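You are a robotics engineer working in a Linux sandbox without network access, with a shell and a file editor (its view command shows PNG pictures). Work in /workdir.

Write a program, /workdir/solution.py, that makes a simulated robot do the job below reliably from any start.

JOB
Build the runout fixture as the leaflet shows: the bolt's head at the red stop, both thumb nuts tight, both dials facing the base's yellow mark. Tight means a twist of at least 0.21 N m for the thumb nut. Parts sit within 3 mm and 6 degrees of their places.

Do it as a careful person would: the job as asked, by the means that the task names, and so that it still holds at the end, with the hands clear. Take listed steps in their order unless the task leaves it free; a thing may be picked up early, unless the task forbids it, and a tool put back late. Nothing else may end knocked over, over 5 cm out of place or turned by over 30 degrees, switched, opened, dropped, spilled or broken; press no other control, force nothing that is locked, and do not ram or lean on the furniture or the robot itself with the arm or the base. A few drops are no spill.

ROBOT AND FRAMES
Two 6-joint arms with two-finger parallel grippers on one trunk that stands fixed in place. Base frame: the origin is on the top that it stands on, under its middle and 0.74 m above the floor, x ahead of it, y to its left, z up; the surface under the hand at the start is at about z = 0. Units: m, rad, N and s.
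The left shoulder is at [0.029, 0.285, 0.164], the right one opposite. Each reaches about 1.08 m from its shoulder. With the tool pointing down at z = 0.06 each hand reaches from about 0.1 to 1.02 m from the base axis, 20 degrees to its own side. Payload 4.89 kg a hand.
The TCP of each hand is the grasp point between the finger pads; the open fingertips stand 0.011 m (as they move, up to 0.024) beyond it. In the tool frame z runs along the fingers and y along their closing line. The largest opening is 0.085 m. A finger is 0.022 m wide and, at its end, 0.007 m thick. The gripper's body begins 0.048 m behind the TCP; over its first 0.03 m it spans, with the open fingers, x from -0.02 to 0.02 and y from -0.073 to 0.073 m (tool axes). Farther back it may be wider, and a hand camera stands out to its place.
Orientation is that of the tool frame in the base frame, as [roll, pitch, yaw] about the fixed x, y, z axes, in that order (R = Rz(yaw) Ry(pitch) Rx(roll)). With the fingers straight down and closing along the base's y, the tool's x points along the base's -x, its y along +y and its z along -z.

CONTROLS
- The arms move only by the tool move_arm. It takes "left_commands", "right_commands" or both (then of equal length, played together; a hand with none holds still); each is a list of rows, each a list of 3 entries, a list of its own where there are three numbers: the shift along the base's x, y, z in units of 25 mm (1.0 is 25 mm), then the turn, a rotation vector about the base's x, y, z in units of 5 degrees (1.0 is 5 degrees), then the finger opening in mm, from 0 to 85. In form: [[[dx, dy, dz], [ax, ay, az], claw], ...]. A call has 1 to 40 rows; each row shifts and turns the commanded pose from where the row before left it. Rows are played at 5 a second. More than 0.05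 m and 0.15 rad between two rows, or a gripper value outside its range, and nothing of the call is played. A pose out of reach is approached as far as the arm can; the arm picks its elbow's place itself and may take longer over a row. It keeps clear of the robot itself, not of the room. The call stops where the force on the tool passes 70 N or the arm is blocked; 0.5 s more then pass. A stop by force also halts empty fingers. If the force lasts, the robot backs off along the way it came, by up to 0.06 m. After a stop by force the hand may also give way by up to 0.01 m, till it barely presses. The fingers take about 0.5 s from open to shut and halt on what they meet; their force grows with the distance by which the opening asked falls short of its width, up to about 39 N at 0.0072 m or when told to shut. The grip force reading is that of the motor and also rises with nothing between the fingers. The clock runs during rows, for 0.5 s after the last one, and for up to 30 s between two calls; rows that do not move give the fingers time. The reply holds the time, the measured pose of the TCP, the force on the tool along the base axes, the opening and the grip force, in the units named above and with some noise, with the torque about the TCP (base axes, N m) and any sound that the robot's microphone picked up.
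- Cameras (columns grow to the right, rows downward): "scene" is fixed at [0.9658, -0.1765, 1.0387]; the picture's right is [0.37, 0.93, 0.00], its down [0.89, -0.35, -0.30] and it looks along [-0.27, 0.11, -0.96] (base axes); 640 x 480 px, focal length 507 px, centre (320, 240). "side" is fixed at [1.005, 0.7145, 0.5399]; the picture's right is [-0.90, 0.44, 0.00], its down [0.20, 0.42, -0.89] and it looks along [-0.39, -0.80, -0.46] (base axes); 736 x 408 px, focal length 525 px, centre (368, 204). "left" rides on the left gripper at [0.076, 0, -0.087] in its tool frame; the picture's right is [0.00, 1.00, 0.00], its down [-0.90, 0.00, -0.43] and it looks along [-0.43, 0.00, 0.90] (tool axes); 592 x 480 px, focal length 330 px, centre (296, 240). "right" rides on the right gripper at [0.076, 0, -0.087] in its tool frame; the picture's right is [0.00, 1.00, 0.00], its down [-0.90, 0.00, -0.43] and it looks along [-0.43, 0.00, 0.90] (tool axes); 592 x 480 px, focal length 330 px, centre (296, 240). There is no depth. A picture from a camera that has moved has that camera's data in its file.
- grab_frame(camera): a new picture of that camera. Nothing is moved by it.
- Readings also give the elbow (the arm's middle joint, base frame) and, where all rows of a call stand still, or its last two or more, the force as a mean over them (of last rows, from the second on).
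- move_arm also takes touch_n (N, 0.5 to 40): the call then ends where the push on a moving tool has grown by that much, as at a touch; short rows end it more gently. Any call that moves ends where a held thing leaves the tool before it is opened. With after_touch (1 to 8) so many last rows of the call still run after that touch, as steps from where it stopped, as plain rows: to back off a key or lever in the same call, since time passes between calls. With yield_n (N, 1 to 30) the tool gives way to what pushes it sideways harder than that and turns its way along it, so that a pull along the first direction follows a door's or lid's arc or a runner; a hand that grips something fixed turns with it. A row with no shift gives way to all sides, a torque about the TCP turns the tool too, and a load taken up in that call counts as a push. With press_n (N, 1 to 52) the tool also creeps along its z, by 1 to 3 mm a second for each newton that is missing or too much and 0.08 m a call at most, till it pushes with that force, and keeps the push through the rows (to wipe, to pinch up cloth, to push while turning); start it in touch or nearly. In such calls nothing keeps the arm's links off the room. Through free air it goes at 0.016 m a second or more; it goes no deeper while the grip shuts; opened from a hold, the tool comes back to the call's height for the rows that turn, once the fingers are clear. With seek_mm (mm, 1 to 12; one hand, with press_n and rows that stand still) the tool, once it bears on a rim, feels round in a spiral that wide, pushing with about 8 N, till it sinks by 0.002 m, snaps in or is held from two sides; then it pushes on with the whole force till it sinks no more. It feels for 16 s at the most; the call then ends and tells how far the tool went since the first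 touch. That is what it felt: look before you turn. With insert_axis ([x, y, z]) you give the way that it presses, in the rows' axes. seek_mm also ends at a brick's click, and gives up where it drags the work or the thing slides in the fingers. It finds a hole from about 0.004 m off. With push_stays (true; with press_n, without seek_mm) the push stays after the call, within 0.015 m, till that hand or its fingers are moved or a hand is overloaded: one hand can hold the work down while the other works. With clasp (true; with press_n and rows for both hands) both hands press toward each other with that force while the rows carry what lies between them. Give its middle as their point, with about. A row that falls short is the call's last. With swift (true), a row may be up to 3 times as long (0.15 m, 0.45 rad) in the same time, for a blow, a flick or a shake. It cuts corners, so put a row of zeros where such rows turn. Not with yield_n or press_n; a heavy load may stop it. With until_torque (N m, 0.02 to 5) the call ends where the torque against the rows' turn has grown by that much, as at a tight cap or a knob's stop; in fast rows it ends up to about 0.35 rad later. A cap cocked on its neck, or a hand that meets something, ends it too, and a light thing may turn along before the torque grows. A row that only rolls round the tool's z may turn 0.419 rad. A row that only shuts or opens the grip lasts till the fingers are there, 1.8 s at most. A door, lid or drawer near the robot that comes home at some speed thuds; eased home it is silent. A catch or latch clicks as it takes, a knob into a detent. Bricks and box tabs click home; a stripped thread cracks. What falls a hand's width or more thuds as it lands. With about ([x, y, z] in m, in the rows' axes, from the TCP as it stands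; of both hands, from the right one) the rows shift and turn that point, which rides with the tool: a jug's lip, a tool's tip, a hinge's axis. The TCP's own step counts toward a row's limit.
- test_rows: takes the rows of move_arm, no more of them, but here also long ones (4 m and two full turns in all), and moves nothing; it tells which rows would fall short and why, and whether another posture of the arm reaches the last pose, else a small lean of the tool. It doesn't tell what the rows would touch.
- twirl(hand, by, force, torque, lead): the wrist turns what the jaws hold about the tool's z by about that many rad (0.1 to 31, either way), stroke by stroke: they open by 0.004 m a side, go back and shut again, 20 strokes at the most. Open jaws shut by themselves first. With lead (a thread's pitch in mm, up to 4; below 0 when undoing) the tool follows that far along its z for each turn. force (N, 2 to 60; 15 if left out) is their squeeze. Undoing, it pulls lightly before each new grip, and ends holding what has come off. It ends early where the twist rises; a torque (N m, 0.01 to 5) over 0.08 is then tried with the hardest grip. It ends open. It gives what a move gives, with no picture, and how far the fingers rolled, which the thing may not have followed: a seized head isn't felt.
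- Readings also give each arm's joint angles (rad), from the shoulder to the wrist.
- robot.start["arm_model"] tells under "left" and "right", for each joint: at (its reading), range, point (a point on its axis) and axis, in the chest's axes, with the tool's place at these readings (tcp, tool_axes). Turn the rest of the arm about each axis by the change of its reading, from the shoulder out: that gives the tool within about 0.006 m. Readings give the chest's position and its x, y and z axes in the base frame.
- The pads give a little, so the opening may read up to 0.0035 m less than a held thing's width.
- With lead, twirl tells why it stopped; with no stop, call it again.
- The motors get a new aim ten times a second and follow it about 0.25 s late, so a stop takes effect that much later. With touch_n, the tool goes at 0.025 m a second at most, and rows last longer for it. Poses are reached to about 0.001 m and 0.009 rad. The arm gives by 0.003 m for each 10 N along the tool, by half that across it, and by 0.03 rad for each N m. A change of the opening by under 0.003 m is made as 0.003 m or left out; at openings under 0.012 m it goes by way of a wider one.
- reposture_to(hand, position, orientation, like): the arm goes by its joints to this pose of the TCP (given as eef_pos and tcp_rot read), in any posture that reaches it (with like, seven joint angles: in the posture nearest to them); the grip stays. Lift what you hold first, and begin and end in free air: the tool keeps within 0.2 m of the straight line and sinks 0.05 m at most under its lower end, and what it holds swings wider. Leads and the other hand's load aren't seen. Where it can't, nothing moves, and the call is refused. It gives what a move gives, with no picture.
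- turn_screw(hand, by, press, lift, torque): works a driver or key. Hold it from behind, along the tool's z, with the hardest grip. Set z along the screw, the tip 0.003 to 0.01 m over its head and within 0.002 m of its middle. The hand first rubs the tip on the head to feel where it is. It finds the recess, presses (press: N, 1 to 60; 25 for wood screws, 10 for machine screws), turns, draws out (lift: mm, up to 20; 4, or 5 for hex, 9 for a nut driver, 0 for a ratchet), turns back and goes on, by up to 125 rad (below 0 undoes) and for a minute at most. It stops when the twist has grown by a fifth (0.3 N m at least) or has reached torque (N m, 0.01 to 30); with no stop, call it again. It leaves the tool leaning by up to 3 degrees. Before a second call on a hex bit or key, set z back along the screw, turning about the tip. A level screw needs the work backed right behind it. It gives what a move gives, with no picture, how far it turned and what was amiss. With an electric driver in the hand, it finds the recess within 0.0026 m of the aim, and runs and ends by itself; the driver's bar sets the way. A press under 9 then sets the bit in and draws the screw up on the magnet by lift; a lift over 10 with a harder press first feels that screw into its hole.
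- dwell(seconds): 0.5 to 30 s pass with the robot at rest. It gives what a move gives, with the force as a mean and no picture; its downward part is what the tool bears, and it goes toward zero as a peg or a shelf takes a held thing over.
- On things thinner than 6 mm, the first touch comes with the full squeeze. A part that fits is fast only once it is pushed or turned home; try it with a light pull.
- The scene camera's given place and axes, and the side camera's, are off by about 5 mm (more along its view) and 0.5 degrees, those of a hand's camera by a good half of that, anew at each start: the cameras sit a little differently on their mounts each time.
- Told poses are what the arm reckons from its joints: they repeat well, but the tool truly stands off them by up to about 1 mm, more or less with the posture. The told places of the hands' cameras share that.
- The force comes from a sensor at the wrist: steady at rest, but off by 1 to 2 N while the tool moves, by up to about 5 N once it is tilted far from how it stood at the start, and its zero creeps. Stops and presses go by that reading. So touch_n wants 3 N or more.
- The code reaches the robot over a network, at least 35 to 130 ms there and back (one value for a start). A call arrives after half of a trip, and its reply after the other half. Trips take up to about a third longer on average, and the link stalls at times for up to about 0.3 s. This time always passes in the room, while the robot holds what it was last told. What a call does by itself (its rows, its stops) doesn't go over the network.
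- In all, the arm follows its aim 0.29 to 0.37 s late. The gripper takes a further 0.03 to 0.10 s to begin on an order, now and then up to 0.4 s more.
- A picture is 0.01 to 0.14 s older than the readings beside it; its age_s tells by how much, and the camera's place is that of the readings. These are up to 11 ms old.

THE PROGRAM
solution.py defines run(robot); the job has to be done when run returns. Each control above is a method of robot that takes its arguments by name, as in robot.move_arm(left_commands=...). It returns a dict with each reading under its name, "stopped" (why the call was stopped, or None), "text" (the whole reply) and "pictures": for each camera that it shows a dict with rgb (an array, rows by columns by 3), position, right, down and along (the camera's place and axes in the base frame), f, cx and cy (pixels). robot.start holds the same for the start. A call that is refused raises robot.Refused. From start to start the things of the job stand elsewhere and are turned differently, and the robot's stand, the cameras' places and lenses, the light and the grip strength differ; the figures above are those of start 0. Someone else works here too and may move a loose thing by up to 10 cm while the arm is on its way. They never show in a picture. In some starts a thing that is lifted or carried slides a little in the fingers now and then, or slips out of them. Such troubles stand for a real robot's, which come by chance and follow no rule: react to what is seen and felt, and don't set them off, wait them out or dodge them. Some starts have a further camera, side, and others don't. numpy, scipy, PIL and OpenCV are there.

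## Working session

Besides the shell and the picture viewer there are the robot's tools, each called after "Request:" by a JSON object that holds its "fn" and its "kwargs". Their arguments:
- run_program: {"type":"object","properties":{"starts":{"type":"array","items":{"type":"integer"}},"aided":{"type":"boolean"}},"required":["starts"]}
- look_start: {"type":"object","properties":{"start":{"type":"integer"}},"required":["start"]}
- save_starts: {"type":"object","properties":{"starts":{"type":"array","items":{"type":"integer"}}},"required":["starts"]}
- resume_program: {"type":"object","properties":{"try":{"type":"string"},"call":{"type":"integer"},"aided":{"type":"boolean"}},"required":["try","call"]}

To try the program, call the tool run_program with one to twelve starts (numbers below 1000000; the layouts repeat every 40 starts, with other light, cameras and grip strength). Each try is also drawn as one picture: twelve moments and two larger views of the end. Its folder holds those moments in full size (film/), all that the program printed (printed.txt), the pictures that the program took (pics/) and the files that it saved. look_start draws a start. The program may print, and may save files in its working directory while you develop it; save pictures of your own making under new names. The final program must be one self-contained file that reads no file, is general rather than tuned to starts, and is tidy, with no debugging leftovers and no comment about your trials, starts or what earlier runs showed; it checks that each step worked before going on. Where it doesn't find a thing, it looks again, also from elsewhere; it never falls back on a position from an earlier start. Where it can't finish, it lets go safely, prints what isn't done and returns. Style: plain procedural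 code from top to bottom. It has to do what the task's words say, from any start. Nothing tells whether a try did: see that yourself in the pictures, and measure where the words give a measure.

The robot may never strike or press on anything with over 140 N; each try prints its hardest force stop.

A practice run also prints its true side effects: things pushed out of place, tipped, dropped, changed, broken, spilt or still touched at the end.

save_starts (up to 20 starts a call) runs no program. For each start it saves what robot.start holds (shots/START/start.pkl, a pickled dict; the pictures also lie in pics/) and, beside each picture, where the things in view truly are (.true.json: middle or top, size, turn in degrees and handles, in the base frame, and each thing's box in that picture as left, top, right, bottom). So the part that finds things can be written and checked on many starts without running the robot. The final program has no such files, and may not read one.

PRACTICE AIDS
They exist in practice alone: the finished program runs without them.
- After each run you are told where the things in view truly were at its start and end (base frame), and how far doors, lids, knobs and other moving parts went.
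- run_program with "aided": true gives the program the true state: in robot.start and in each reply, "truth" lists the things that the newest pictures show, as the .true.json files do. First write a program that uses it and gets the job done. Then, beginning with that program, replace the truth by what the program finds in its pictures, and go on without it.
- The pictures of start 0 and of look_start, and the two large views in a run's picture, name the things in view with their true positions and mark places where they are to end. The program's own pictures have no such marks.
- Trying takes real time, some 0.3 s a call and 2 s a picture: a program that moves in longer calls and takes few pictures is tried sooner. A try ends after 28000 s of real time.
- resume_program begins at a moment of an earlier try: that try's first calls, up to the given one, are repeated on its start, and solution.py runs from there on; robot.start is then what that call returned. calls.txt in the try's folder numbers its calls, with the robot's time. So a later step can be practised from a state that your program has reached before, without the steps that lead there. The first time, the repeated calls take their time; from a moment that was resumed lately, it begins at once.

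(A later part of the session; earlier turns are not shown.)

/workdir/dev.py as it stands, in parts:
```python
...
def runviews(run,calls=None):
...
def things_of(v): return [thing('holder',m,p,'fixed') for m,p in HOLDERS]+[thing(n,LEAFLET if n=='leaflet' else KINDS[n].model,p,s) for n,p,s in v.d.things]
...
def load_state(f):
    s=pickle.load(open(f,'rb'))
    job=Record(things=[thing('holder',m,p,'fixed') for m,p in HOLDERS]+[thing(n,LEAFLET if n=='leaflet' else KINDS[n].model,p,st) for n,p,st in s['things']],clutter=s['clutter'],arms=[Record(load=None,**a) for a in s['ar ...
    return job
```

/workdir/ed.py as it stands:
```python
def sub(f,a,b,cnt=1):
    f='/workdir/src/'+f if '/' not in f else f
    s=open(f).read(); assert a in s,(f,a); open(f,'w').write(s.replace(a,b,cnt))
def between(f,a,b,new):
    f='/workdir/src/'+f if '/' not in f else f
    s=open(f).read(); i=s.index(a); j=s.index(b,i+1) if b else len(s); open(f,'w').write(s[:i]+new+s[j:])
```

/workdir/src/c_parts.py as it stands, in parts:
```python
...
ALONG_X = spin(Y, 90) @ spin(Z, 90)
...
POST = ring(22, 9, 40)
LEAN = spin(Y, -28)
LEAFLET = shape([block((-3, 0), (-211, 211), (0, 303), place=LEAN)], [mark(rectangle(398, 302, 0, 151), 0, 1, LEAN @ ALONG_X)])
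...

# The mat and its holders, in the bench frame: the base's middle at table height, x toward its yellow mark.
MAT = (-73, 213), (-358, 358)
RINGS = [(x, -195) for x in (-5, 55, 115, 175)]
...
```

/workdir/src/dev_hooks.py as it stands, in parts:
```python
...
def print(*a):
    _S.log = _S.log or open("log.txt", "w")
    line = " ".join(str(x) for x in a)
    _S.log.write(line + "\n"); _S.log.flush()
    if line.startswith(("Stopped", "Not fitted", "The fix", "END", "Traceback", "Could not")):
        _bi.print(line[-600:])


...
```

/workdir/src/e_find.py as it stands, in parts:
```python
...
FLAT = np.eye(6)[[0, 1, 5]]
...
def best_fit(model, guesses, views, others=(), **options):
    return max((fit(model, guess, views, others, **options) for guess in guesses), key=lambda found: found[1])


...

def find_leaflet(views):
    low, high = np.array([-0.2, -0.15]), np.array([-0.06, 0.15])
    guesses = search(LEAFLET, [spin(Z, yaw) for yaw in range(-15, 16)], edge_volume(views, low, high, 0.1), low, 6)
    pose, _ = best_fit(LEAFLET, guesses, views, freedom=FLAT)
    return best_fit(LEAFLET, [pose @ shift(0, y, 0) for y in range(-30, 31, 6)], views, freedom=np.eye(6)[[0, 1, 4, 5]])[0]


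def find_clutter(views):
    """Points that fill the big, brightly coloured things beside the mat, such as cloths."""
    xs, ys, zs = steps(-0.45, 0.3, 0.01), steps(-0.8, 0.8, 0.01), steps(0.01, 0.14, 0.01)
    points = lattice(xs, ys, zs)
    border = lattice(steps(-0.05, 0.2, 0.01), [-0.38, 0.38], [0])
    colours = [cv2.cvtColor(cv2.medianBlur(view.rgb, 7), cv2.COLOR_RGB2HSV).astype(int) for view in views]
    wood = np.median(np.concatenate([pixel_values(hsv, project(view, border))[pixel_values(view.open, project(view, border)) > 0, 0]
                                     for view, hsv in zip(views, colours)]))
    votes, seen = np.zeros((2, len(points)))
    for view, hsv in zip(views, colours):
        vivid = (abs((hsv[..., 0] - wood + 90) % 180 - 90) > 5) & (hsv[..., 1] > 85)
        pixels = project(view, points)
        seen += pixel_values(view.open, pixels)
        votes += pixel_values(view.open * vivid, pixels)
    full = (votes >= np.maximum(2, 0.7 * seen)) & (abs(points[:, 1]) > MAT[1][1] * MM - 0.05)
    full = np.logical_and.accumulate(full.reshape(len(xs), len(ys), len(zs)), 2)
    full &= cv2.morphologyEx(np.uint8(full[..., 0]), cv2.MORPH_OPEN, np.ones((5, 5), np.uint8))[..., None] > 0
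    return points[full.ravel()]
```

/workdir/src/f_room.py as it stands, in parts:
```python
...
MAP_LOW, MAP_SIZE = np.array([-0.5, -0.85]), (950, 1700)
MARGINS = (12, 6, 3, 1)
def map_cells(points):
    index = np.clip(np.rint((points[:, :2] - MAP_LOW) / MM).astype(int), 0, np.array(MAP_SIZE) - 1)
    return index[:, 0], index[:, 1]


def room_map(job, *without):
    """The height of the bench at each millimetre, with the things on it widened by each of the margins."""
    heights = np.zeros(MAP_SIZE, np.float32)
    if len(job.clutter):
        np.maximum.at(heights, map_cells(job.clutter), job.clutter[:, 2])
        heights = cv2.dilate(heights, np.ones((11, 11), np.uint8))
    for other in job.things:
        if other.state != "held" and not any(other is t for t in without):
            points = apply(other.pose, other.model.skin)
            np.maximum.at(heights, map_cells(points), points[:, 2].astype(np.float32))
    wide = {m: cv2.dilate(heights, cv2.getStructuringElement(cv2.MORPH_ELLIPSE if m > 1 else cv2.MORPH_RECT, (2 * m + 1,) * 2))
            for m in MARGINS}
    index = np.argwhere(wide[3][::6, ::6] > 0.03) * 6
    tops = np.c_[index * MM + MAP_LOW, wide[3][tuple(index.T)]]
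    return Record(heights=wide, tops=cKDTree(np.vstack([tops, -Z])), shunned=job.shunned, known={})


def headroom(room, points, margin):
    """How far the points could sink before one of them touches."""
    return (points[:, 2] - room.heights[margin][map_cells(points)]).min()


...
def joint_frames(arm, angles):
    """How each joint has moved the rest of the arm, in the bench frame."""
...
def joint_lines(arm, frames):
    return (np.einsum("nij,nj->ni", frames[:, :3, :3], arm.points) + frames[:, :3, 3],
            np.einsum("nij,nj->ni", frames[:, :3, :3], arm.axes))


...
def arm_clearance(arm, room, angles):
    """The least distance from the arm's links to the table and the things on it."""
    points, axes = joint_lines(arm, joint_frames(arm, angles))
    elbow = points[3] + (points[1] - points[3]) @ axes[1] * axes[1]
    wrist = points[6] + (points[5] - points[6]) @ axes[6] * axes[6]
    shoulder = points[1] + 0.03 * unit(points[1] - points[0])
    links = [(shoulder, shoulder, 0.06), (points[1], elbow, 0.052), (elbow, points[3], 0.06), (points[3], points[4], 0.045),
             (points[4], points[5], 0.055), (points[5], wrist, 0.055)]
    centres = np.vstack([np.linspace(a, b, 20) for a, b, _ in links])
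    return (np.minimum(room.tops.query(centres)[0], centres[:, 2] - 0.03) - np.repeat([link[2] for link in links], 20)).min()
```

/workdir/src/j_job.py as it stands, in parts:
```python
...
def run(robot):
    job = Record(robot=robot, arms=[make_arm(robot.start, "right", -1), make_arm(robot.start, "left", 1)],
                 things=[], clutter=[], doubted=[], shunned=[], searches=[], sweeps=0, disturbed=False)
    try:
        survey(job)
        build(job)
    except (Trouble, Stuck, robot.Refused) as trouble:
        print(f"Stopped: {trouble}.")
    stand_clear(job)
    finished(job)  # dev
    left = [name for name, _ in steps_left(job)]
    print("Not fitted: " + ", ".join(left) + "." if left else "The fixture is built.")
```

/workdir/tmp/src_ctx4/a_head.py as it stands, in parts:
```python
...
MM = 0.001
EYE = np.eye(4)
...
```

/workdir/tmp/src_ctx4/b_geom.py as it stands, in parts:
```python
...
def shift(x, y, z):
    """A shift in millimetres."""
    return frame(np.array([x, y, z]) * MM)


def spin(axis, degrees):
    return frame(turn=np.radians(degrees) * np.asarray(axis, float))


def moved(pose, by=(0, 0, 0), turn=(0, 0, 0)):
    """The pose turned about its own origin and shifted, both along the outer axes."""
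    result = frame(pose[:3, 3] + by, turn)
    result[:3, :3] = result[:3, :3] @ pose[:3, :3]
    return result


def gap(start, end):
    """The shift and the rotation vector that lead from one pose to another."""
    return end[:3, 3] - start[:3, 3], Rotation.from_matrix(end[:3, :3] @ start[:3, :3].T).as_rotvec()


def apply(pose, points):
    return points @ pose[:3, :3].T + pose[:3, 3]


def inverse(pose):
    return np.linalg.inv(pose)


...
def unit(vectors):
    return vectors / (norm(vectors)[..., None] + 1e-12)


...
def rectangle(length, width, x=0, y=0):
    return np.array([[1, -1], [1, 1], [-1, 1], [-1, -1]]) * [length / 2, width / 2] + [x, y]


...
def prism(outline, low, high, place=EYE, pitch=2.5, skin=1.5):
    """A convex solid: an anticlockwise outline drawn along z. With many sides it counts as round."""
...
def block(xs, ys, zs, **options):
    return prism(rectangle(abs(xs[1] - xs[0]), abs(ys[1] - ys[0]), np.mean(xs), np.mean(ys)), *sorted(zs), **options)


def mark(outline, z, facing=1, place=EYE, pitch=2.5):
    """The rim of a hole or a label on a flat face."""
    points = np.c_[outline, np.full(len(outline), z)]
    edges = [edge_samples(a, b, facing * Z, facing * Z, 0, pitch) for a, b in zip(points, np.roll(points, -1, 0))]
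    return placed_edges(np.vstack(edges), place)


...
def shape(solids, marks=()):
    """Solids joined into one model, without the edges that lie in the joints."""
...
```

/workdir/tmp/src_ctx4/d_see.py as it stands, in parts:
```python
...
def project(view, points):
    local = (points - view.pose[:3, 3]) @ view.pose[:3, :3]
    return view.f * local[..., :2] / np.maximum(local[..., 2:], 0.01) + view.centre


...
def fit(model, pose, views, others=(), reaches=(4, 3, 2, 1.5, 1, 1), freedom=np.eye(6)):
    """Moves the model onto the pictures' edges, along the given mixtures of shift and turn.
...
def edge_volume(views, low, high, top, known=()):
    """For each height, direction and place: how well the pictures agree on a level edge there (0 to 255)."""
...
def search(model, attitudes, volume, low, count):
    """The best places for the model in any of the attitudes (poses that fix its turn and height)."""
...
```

View /workdir/tmp/a.png

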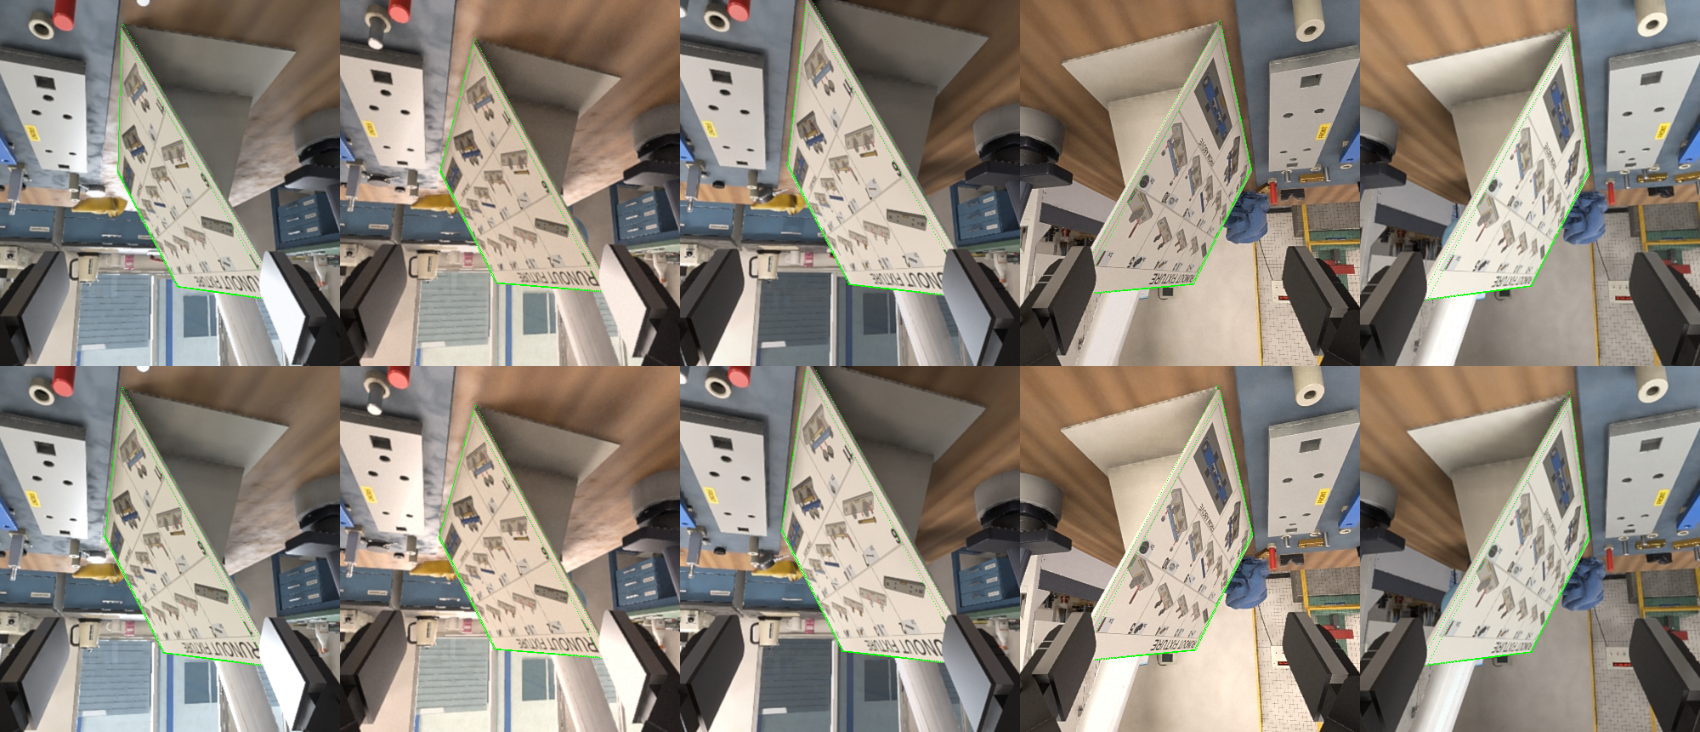

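```bash
cd /workdir
cat > t42.py <<'E'
from dev import *
import dev
def mk(lean,h,w,pw=199,p0=0,p1=302):
    LE=spin(Y,-lean)
    M=shape([block((-3,0),(-w,w),(0,h),place=LE)],[mark(rectangle(2*pw,p1-p0,0,(p0+p1)/2),0,1,LE@ALONG_X)])
    M.edges=M.edges[apply(inverse(LE),M.edges[:,:3])[:,0]>-MM]; return M,LE
ims=[]
for s in (9,14):
    A=runviews(f'022_start{s}'); V=[v for c,v in A.items() if c>77]; L=[t for t in things_of(V[0]) if t.name=='leaflet'][0].pose
    M,LE=mk(29,303,211)
    L=moved(L,turn=-gap(EYE,L)[1]*[1,1,0])
    pose,sc=best_fit(M,[L@shift(x,y,0)@spin(Z,a) for x in(-10,0,10) for y in (-10,0,10) for a in (-3,0,3)],V[:2],freedom=FLAT,reaches=(8,6,4,3,2,1.5,1))
    print(s,pose[:3,3]*1000,sc)
    first=list(A.values())[1]; first.pose=inverse(V[2].d.bench if s==14 else V[0].d.bench)@first.d.told@(V[2].d.mount if s==14 else V[0].d.mount)
    for v in (first,V[0]):
        P=pose@LE; ys,zs=np.meshgrid(np.arange(-240,240,1.),np.arange(330,-30,-1.))
        px=project(v,apply(P,np.stack([0*ys,ys,zs],-1)*MM)).astype('f4'); im=cv2.remap(v.rgb,px,None,cv2.INTER_CUBIC)
        im=cv2.resize(im,None,fx=1.7,fy=1.7); 
        for y in (-211,211): cv2.line(im,(int((y+240)*1.7),0),(int((y+240)*1.7),25),(0,255,0))
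        for z in (0,303): cv2.line(im,(0,int((330-z)*1.7)),(25,int((330-z)*1.7)),(0,255,0));cv2.line(im,(790,int((330-z)*1.7)),(816,int((330-z)*1.7)),(0,255,0))
        ims.append(im)
Image.fromarray(np.vstack([np.hstack(ims[:2]),np.hstack(ims[2:])])).save('tmp/a.png')
E
python t42.py
```

```text
9 [-88.2  29.2  -0. ] 0.3922852801386205
14 [-87.3  -1.2   0. ] 0.48488011494946376
```

View /workdir/tmp/a.png

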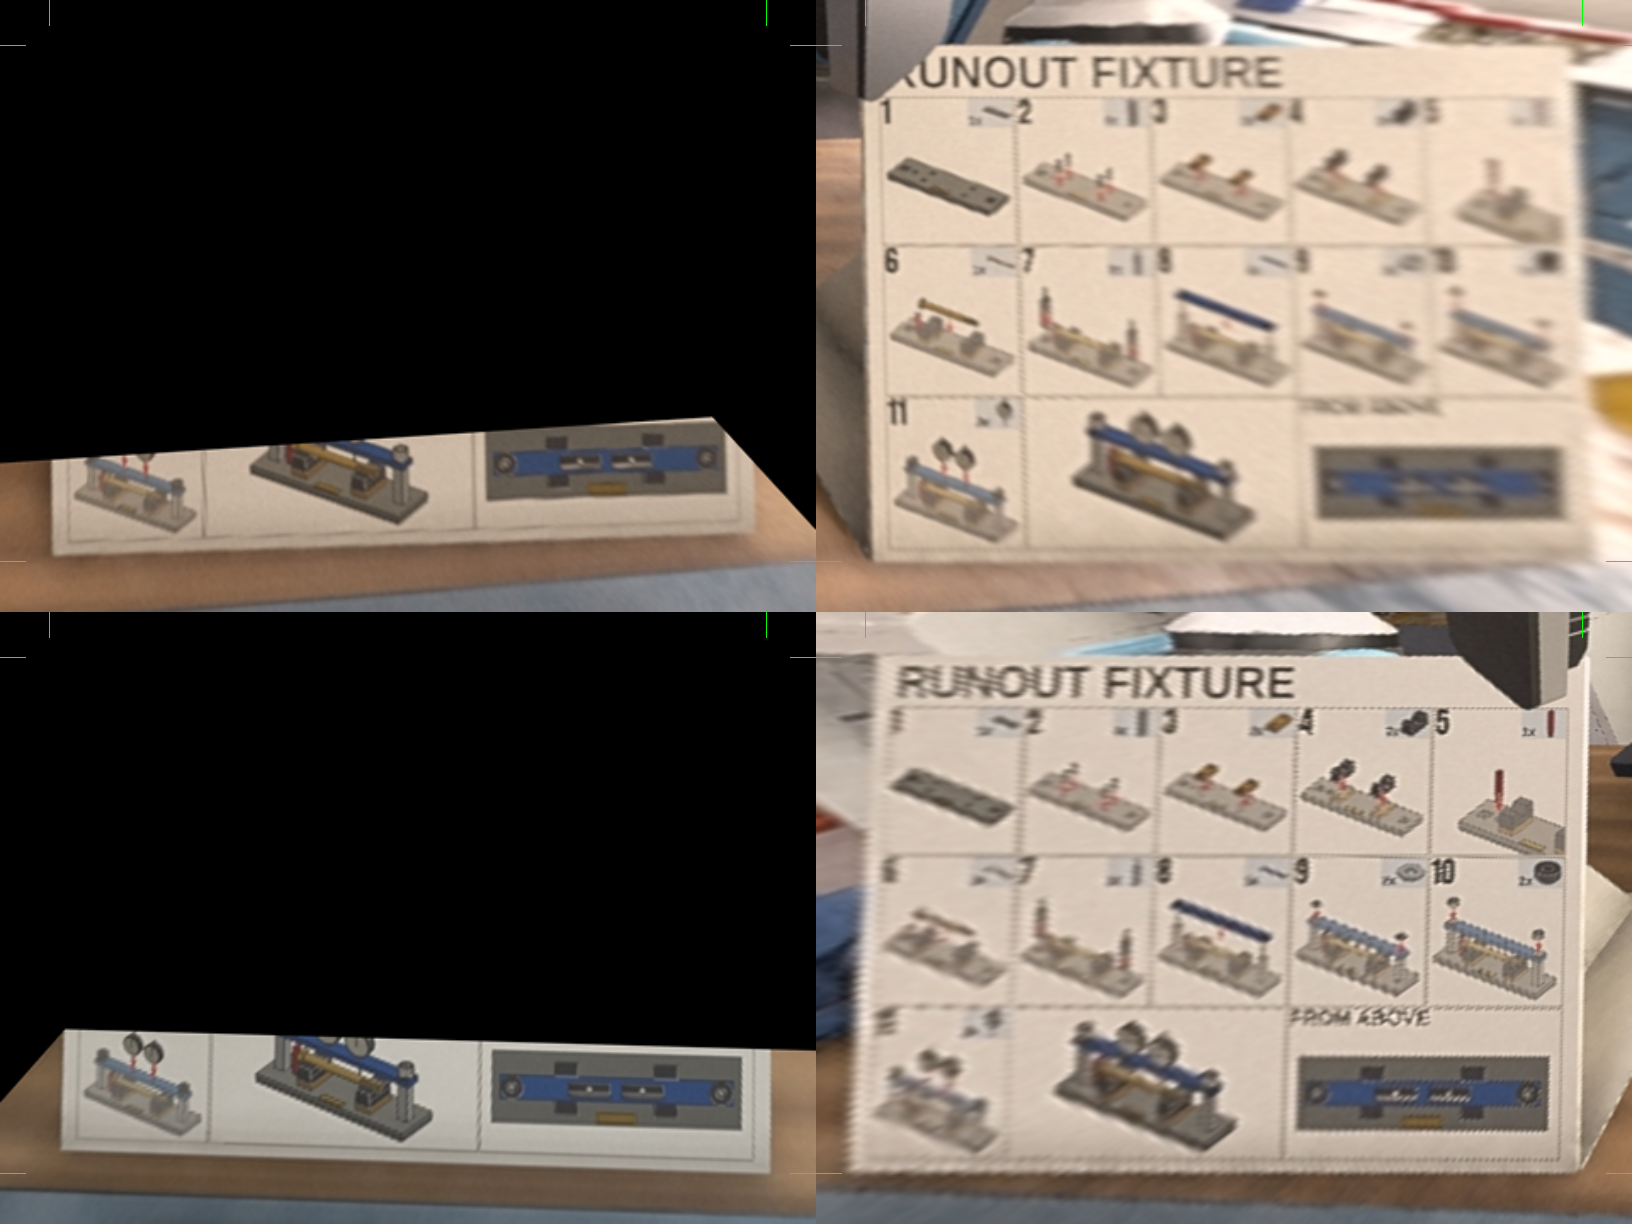

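```bash
cd /workdir; cat > t42.py <<'E'
from dev import *
def mk(lean,h,w,lines=True):
    LE=spin(Y,-lean)
    M=shape([block((-3,0),(-w,w),(0,h),place=LE)],[mark(rectangle(400,hh,0,zz),0,1,LE@ALONG_X) for hh,zz in lines] if lines else [])
    M.edges=M.edges[apply(inverse(LE),M.edges[:,:3])[:,0]>-MM]; return M,LE
S=[]
for s in (9,14,21,5,1):
    V=list(runviews(f'022_start{s}',lambda d:d['call']>77).values()); L=[t for t in things_of(V[0]) if t.name=='leaflet'][0].pose
    M,LE=mk(29.5,303,211,None); L=moved(L,turn=-gap(EYE,L)[1]*[1,1,0])
    pose,sc=best_fit(M,[L@shift(x,y,0)@spin(Z,a) for x in(-10,0,10) for y in (-10,0,10) for a in (-3,0,3)],V[:2],freedom=FLAT,reaches=(8,6,4,3,2,1.5,1))
    S.append((V[:2],pose))
R=[]
for lean in (29,29.5,30,30.5,31):
  for h in (297,300,303,306):
    for w in (209,211,213):
        M,LE=mk(lean,h,w,None); sc=[fit(M,p,V,freedom=FLAT)[1] for V,p in S]; R.append((np.mean(sc),lean,h,w,np.array(sc)*100))
R.sort(key=lambda r:-r[0])
for r in R[:6]: print(r)
M,LE=mk(*R[0][1:4],None); ims=[]
for V,p in S[:2]:
    P=fit(M,p,V,freedom=FLAT)[0]@LE; ys,zs=np.meshgrid(np.arange(-240,240,1.),np.arange(330,-30,-1.))
    px=project(V[0],apply(P,np.stack([0*ys,ys,zs],-1)*MM)).astype('f4'); im=cv2.remap(V[0].rgb,px,None,cv2.INTER_CUBIC)
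    g=im.mean(2); rows=np.median(g[:,60:420],1); cols=np.median(g[60:320],0)
    dip=lambda a:[i for i in range(3,len(a)-3) if a[i]<min(a[i-1],a[i+1]) and a[i]<min(a[i-3],a[i+3])-3]
    print([330-i for i in dip(rows)],[i-240 for i in dip(cols)])
E
python t42.py
```

```text
(np.float64(0.5644495620697382), 30, 306, 213, array([46.8, 60.3, 62.7, 48.7, 63.6]))
(np.float64(0.5558903739449725), 29.5, 306, 213, array([43.1, 55.9, 65.4, 49.5, 64.1]))
(np.float64(0.5475142541679376), 29.5, 306, 211, array([42.5, 55.4, 62.5, 49.4, 64. ]))
(np.float64(0.5451526814524525), 30, 306, 211, array([46. , 56.1, 59.3, 48. , 63.2]))
(np.float64(0.5274379745727824), 29.5, 306, 209, array([41.5, 53.3, 59.3, 48. , 61.6]))
(np.float64(0.52406796591437), 30, 306, 209, array([44.6, 55.3, 54.7, 46.8, 60.7]))
[316, 295, 273, 185, 96, 62, 48, 37, 7, -3] [-203, -123, -68, -54, -42, 40, 50, 95, 121, 137, 187]
[317, 311, 298, 289, 274, 186, 119, 97, 63, 51, 8, -2] [-203, -148, -124, -68, -56, -43, -33, -28, 38, 49, 54, 69, 94, 104, 120, 175, 200, 215]
```

```bash
cd /workdir; python - <<'E'
from ed import *
between('c_parts.py','LEAN = spin','\n# The mat and its holders','''LEAN = spin(Y, -30)
LEAFLET = shape([block((-3, 0), (-213, 213), (0, 306), place=LEAN), block((-187, -5), (-213, 213), (0, 3), skin=3)]
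                + [prism([(-5, 0), (-125, 208), (-180, 0)], y - 2, y + 2, spin(X, 90), skin=3) for y in (-130, 130)],
                [mark(rectangle(404, height, 0, 141), 0, 1, LEAN @ ALONG_X) for height in (266, 89)])
LEAFLET.edges = LEAFLET.edges[apply(inverse(LEAN), LEAFLET.edges[:, :3])[:, 0] > -MM]
''')
between('e_find.py','def find_leaflet','def find_clutter','''def find_leaflet(view):
    low, high = np.array([-0.32, -0.45]), np.array([-0.05, 0.45])
    guesses = search(LEAFLET, [spin(Z, yaw) for yaw in range(-20, 21)], edge_volume([view], low, high, 0.27), low, 6)
    pose, _ = best_fit(LEAFLET, guesses, [view], freedom=FLAT)
    return best_fit(LEAFLET, [pose @ shift(0, y, 0) for y in range(-30, 31, 6)], [view], freedom=FLAT)


''')
between('f_room.py','def room_map','def headroom','''def room_map(job, *without):
    """The height of the bench at each millimetre, with the things on it widened by each of the margins,
    and points on all that stands high enough to meet an arm."""
    heights, tall = np.zeros(MAP_SIZE, np.float32), [job.clutter, -Z]
    np.maximum.at(heights, map_cells(job.clutter), job.clutter[:, 2])
    heights = cv2.dilate(heights, np.ones((11, 11), np.uint8))
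    for other in job.things:
        if other.state != "held" and not any(other is t for t in without):
            points = apply(other.pose, other.model.skin)
            np.maximum.at(heights, map_cells(points), points[:, 2].astype(np.float32))
            tall.append(points[points[:, 2] > 0.03][::11])
    wide = {m: cv2.dilate(heights, cv2.getStructuringElement(cv2.MORPH_ELLIPSE if m > 1 else cv2.MORPH_RECT, (2 * m + 1,) * 2))
            for m in MARGINS}
    return Record(heights=wide, tall=cKDTree(np.vstack(tall)), shunned=job.shunned, known={})


''')
sub('f_room.py','room.tops.query','room.tall.query')
sub('j_job.py','clutter=[]','clutter=np.zeros((0, 3))')
E
cat > t43.py <<'E'
from dev import *
import re
for s in (9,14,21,5,1):
    V=list(runviews(f'022_start{s}',lambda d:d['call']>77).values()); job=load_state(f'runs/022_start{s}/state77.pkl'); L=[t for t in job.things if t.name=='leaflet'][0]
    P=moved(L.pose,turn=-gap(EYE,L.pose)[1]*[1,1,0])
    for vs in (V[:2],V[3:]):
        pose,sc=best_fit(LEAFLET,[P@shift(x,y,0)@spin(Z,a) for x in(-10,0,10,20) for y in (-10,0,10) for a in (-6,-3,0,3)],vs,freedom=FLAT,reaches=(8,6,4,3,2,1.5,1))
        print(s,pose[:3,3]*1000,np.degrees(gap(EYE,pose)[1][2]).round(1),round(sc,2),'foot ends x',apply(pose,np.array([[0,-.213,0],[0,.213,0]]))[:,0]*1000)
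    L.pose=pose; room=room_map(job); arm=job.arms[int(job.arms[0].bench[1,3]>0)]
    last=[l for l in open(f'runs/022_start{s}/log.txt') if 'leant' in l][-1]; q=np.radians([float(x) for x in re.findall(r'\[([^\]]*)\]',last)[3].split()])
    points, axes = joint_lines(arm, joint_frames(arm, q)); elbow = points[3] + (points[1] - points[3]) @ axes[1] * axes[1]
    print('   upper arm axis',room.tall.query(np.linspace(points[1],elbow,80))[0].min()*1000,'housing',[round(room.tall.query(points[1]+k*unit(points[1]-points[0]))[0]*1000) for k in (0,.02,.03,.04)],arm_clearance(arm,room,q)*1000)
E
python t43.py
```

```text
9 [-88.8  35.4   0. ] -3.0 0.38 foot ends x [-100.1  -77.6]
9 [-88.8  35.    0. ] -3.3 0.38 foot ends x [-100.9  -76.7]
   upper arm axis 36.293307190041624 housing [91, 80, 77, 74] -14.76223529814317
14 [-86.9  -5.1   0. ] 1.6 0.43 foot ends x [-81.1 -92.7]
14 [-84.6  -4.3  -0. ] 2.2 0.43 foot ends x [-76.3 -93. ]
   upper arm axis 40.74812781747368 housing [105, 90, 83, 77] -10.596034219038279
21 [-82.8 -21.6  -0. ] 0.2 0.41 foot ends x [-81.9 -83.6]
21 [-81.2 -22.2   0. ] 1.0 0.41 foot ends x [-77.4 -84.9]
   upper arm axis 41.14048201550146 housing [99, 86, 81, 76] -10.345327953233257
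5 [-98.7  11.8   0. ] 4.5 0.38 foot ends x [ -82.2 -115.2]
5 [-81.8   9.8   0. ] 1.2 0.37 foot ends x [-77.3 -86.3]
   upper arm axis 34.865029056755404 housing [103, 87, 80, 74] -16.663531273058585
1 [-86.9 -12.4   0. ] 0.6 0.43 foot ends x [-84.6 -89.3]
1 [-74. -18.   0.] -1.1 0.44 foot ends x [-78.1 -69.9]
   upper arm axis 43.29679261540465 housing [120, 106, 98, 90] -7.909935656290328
```

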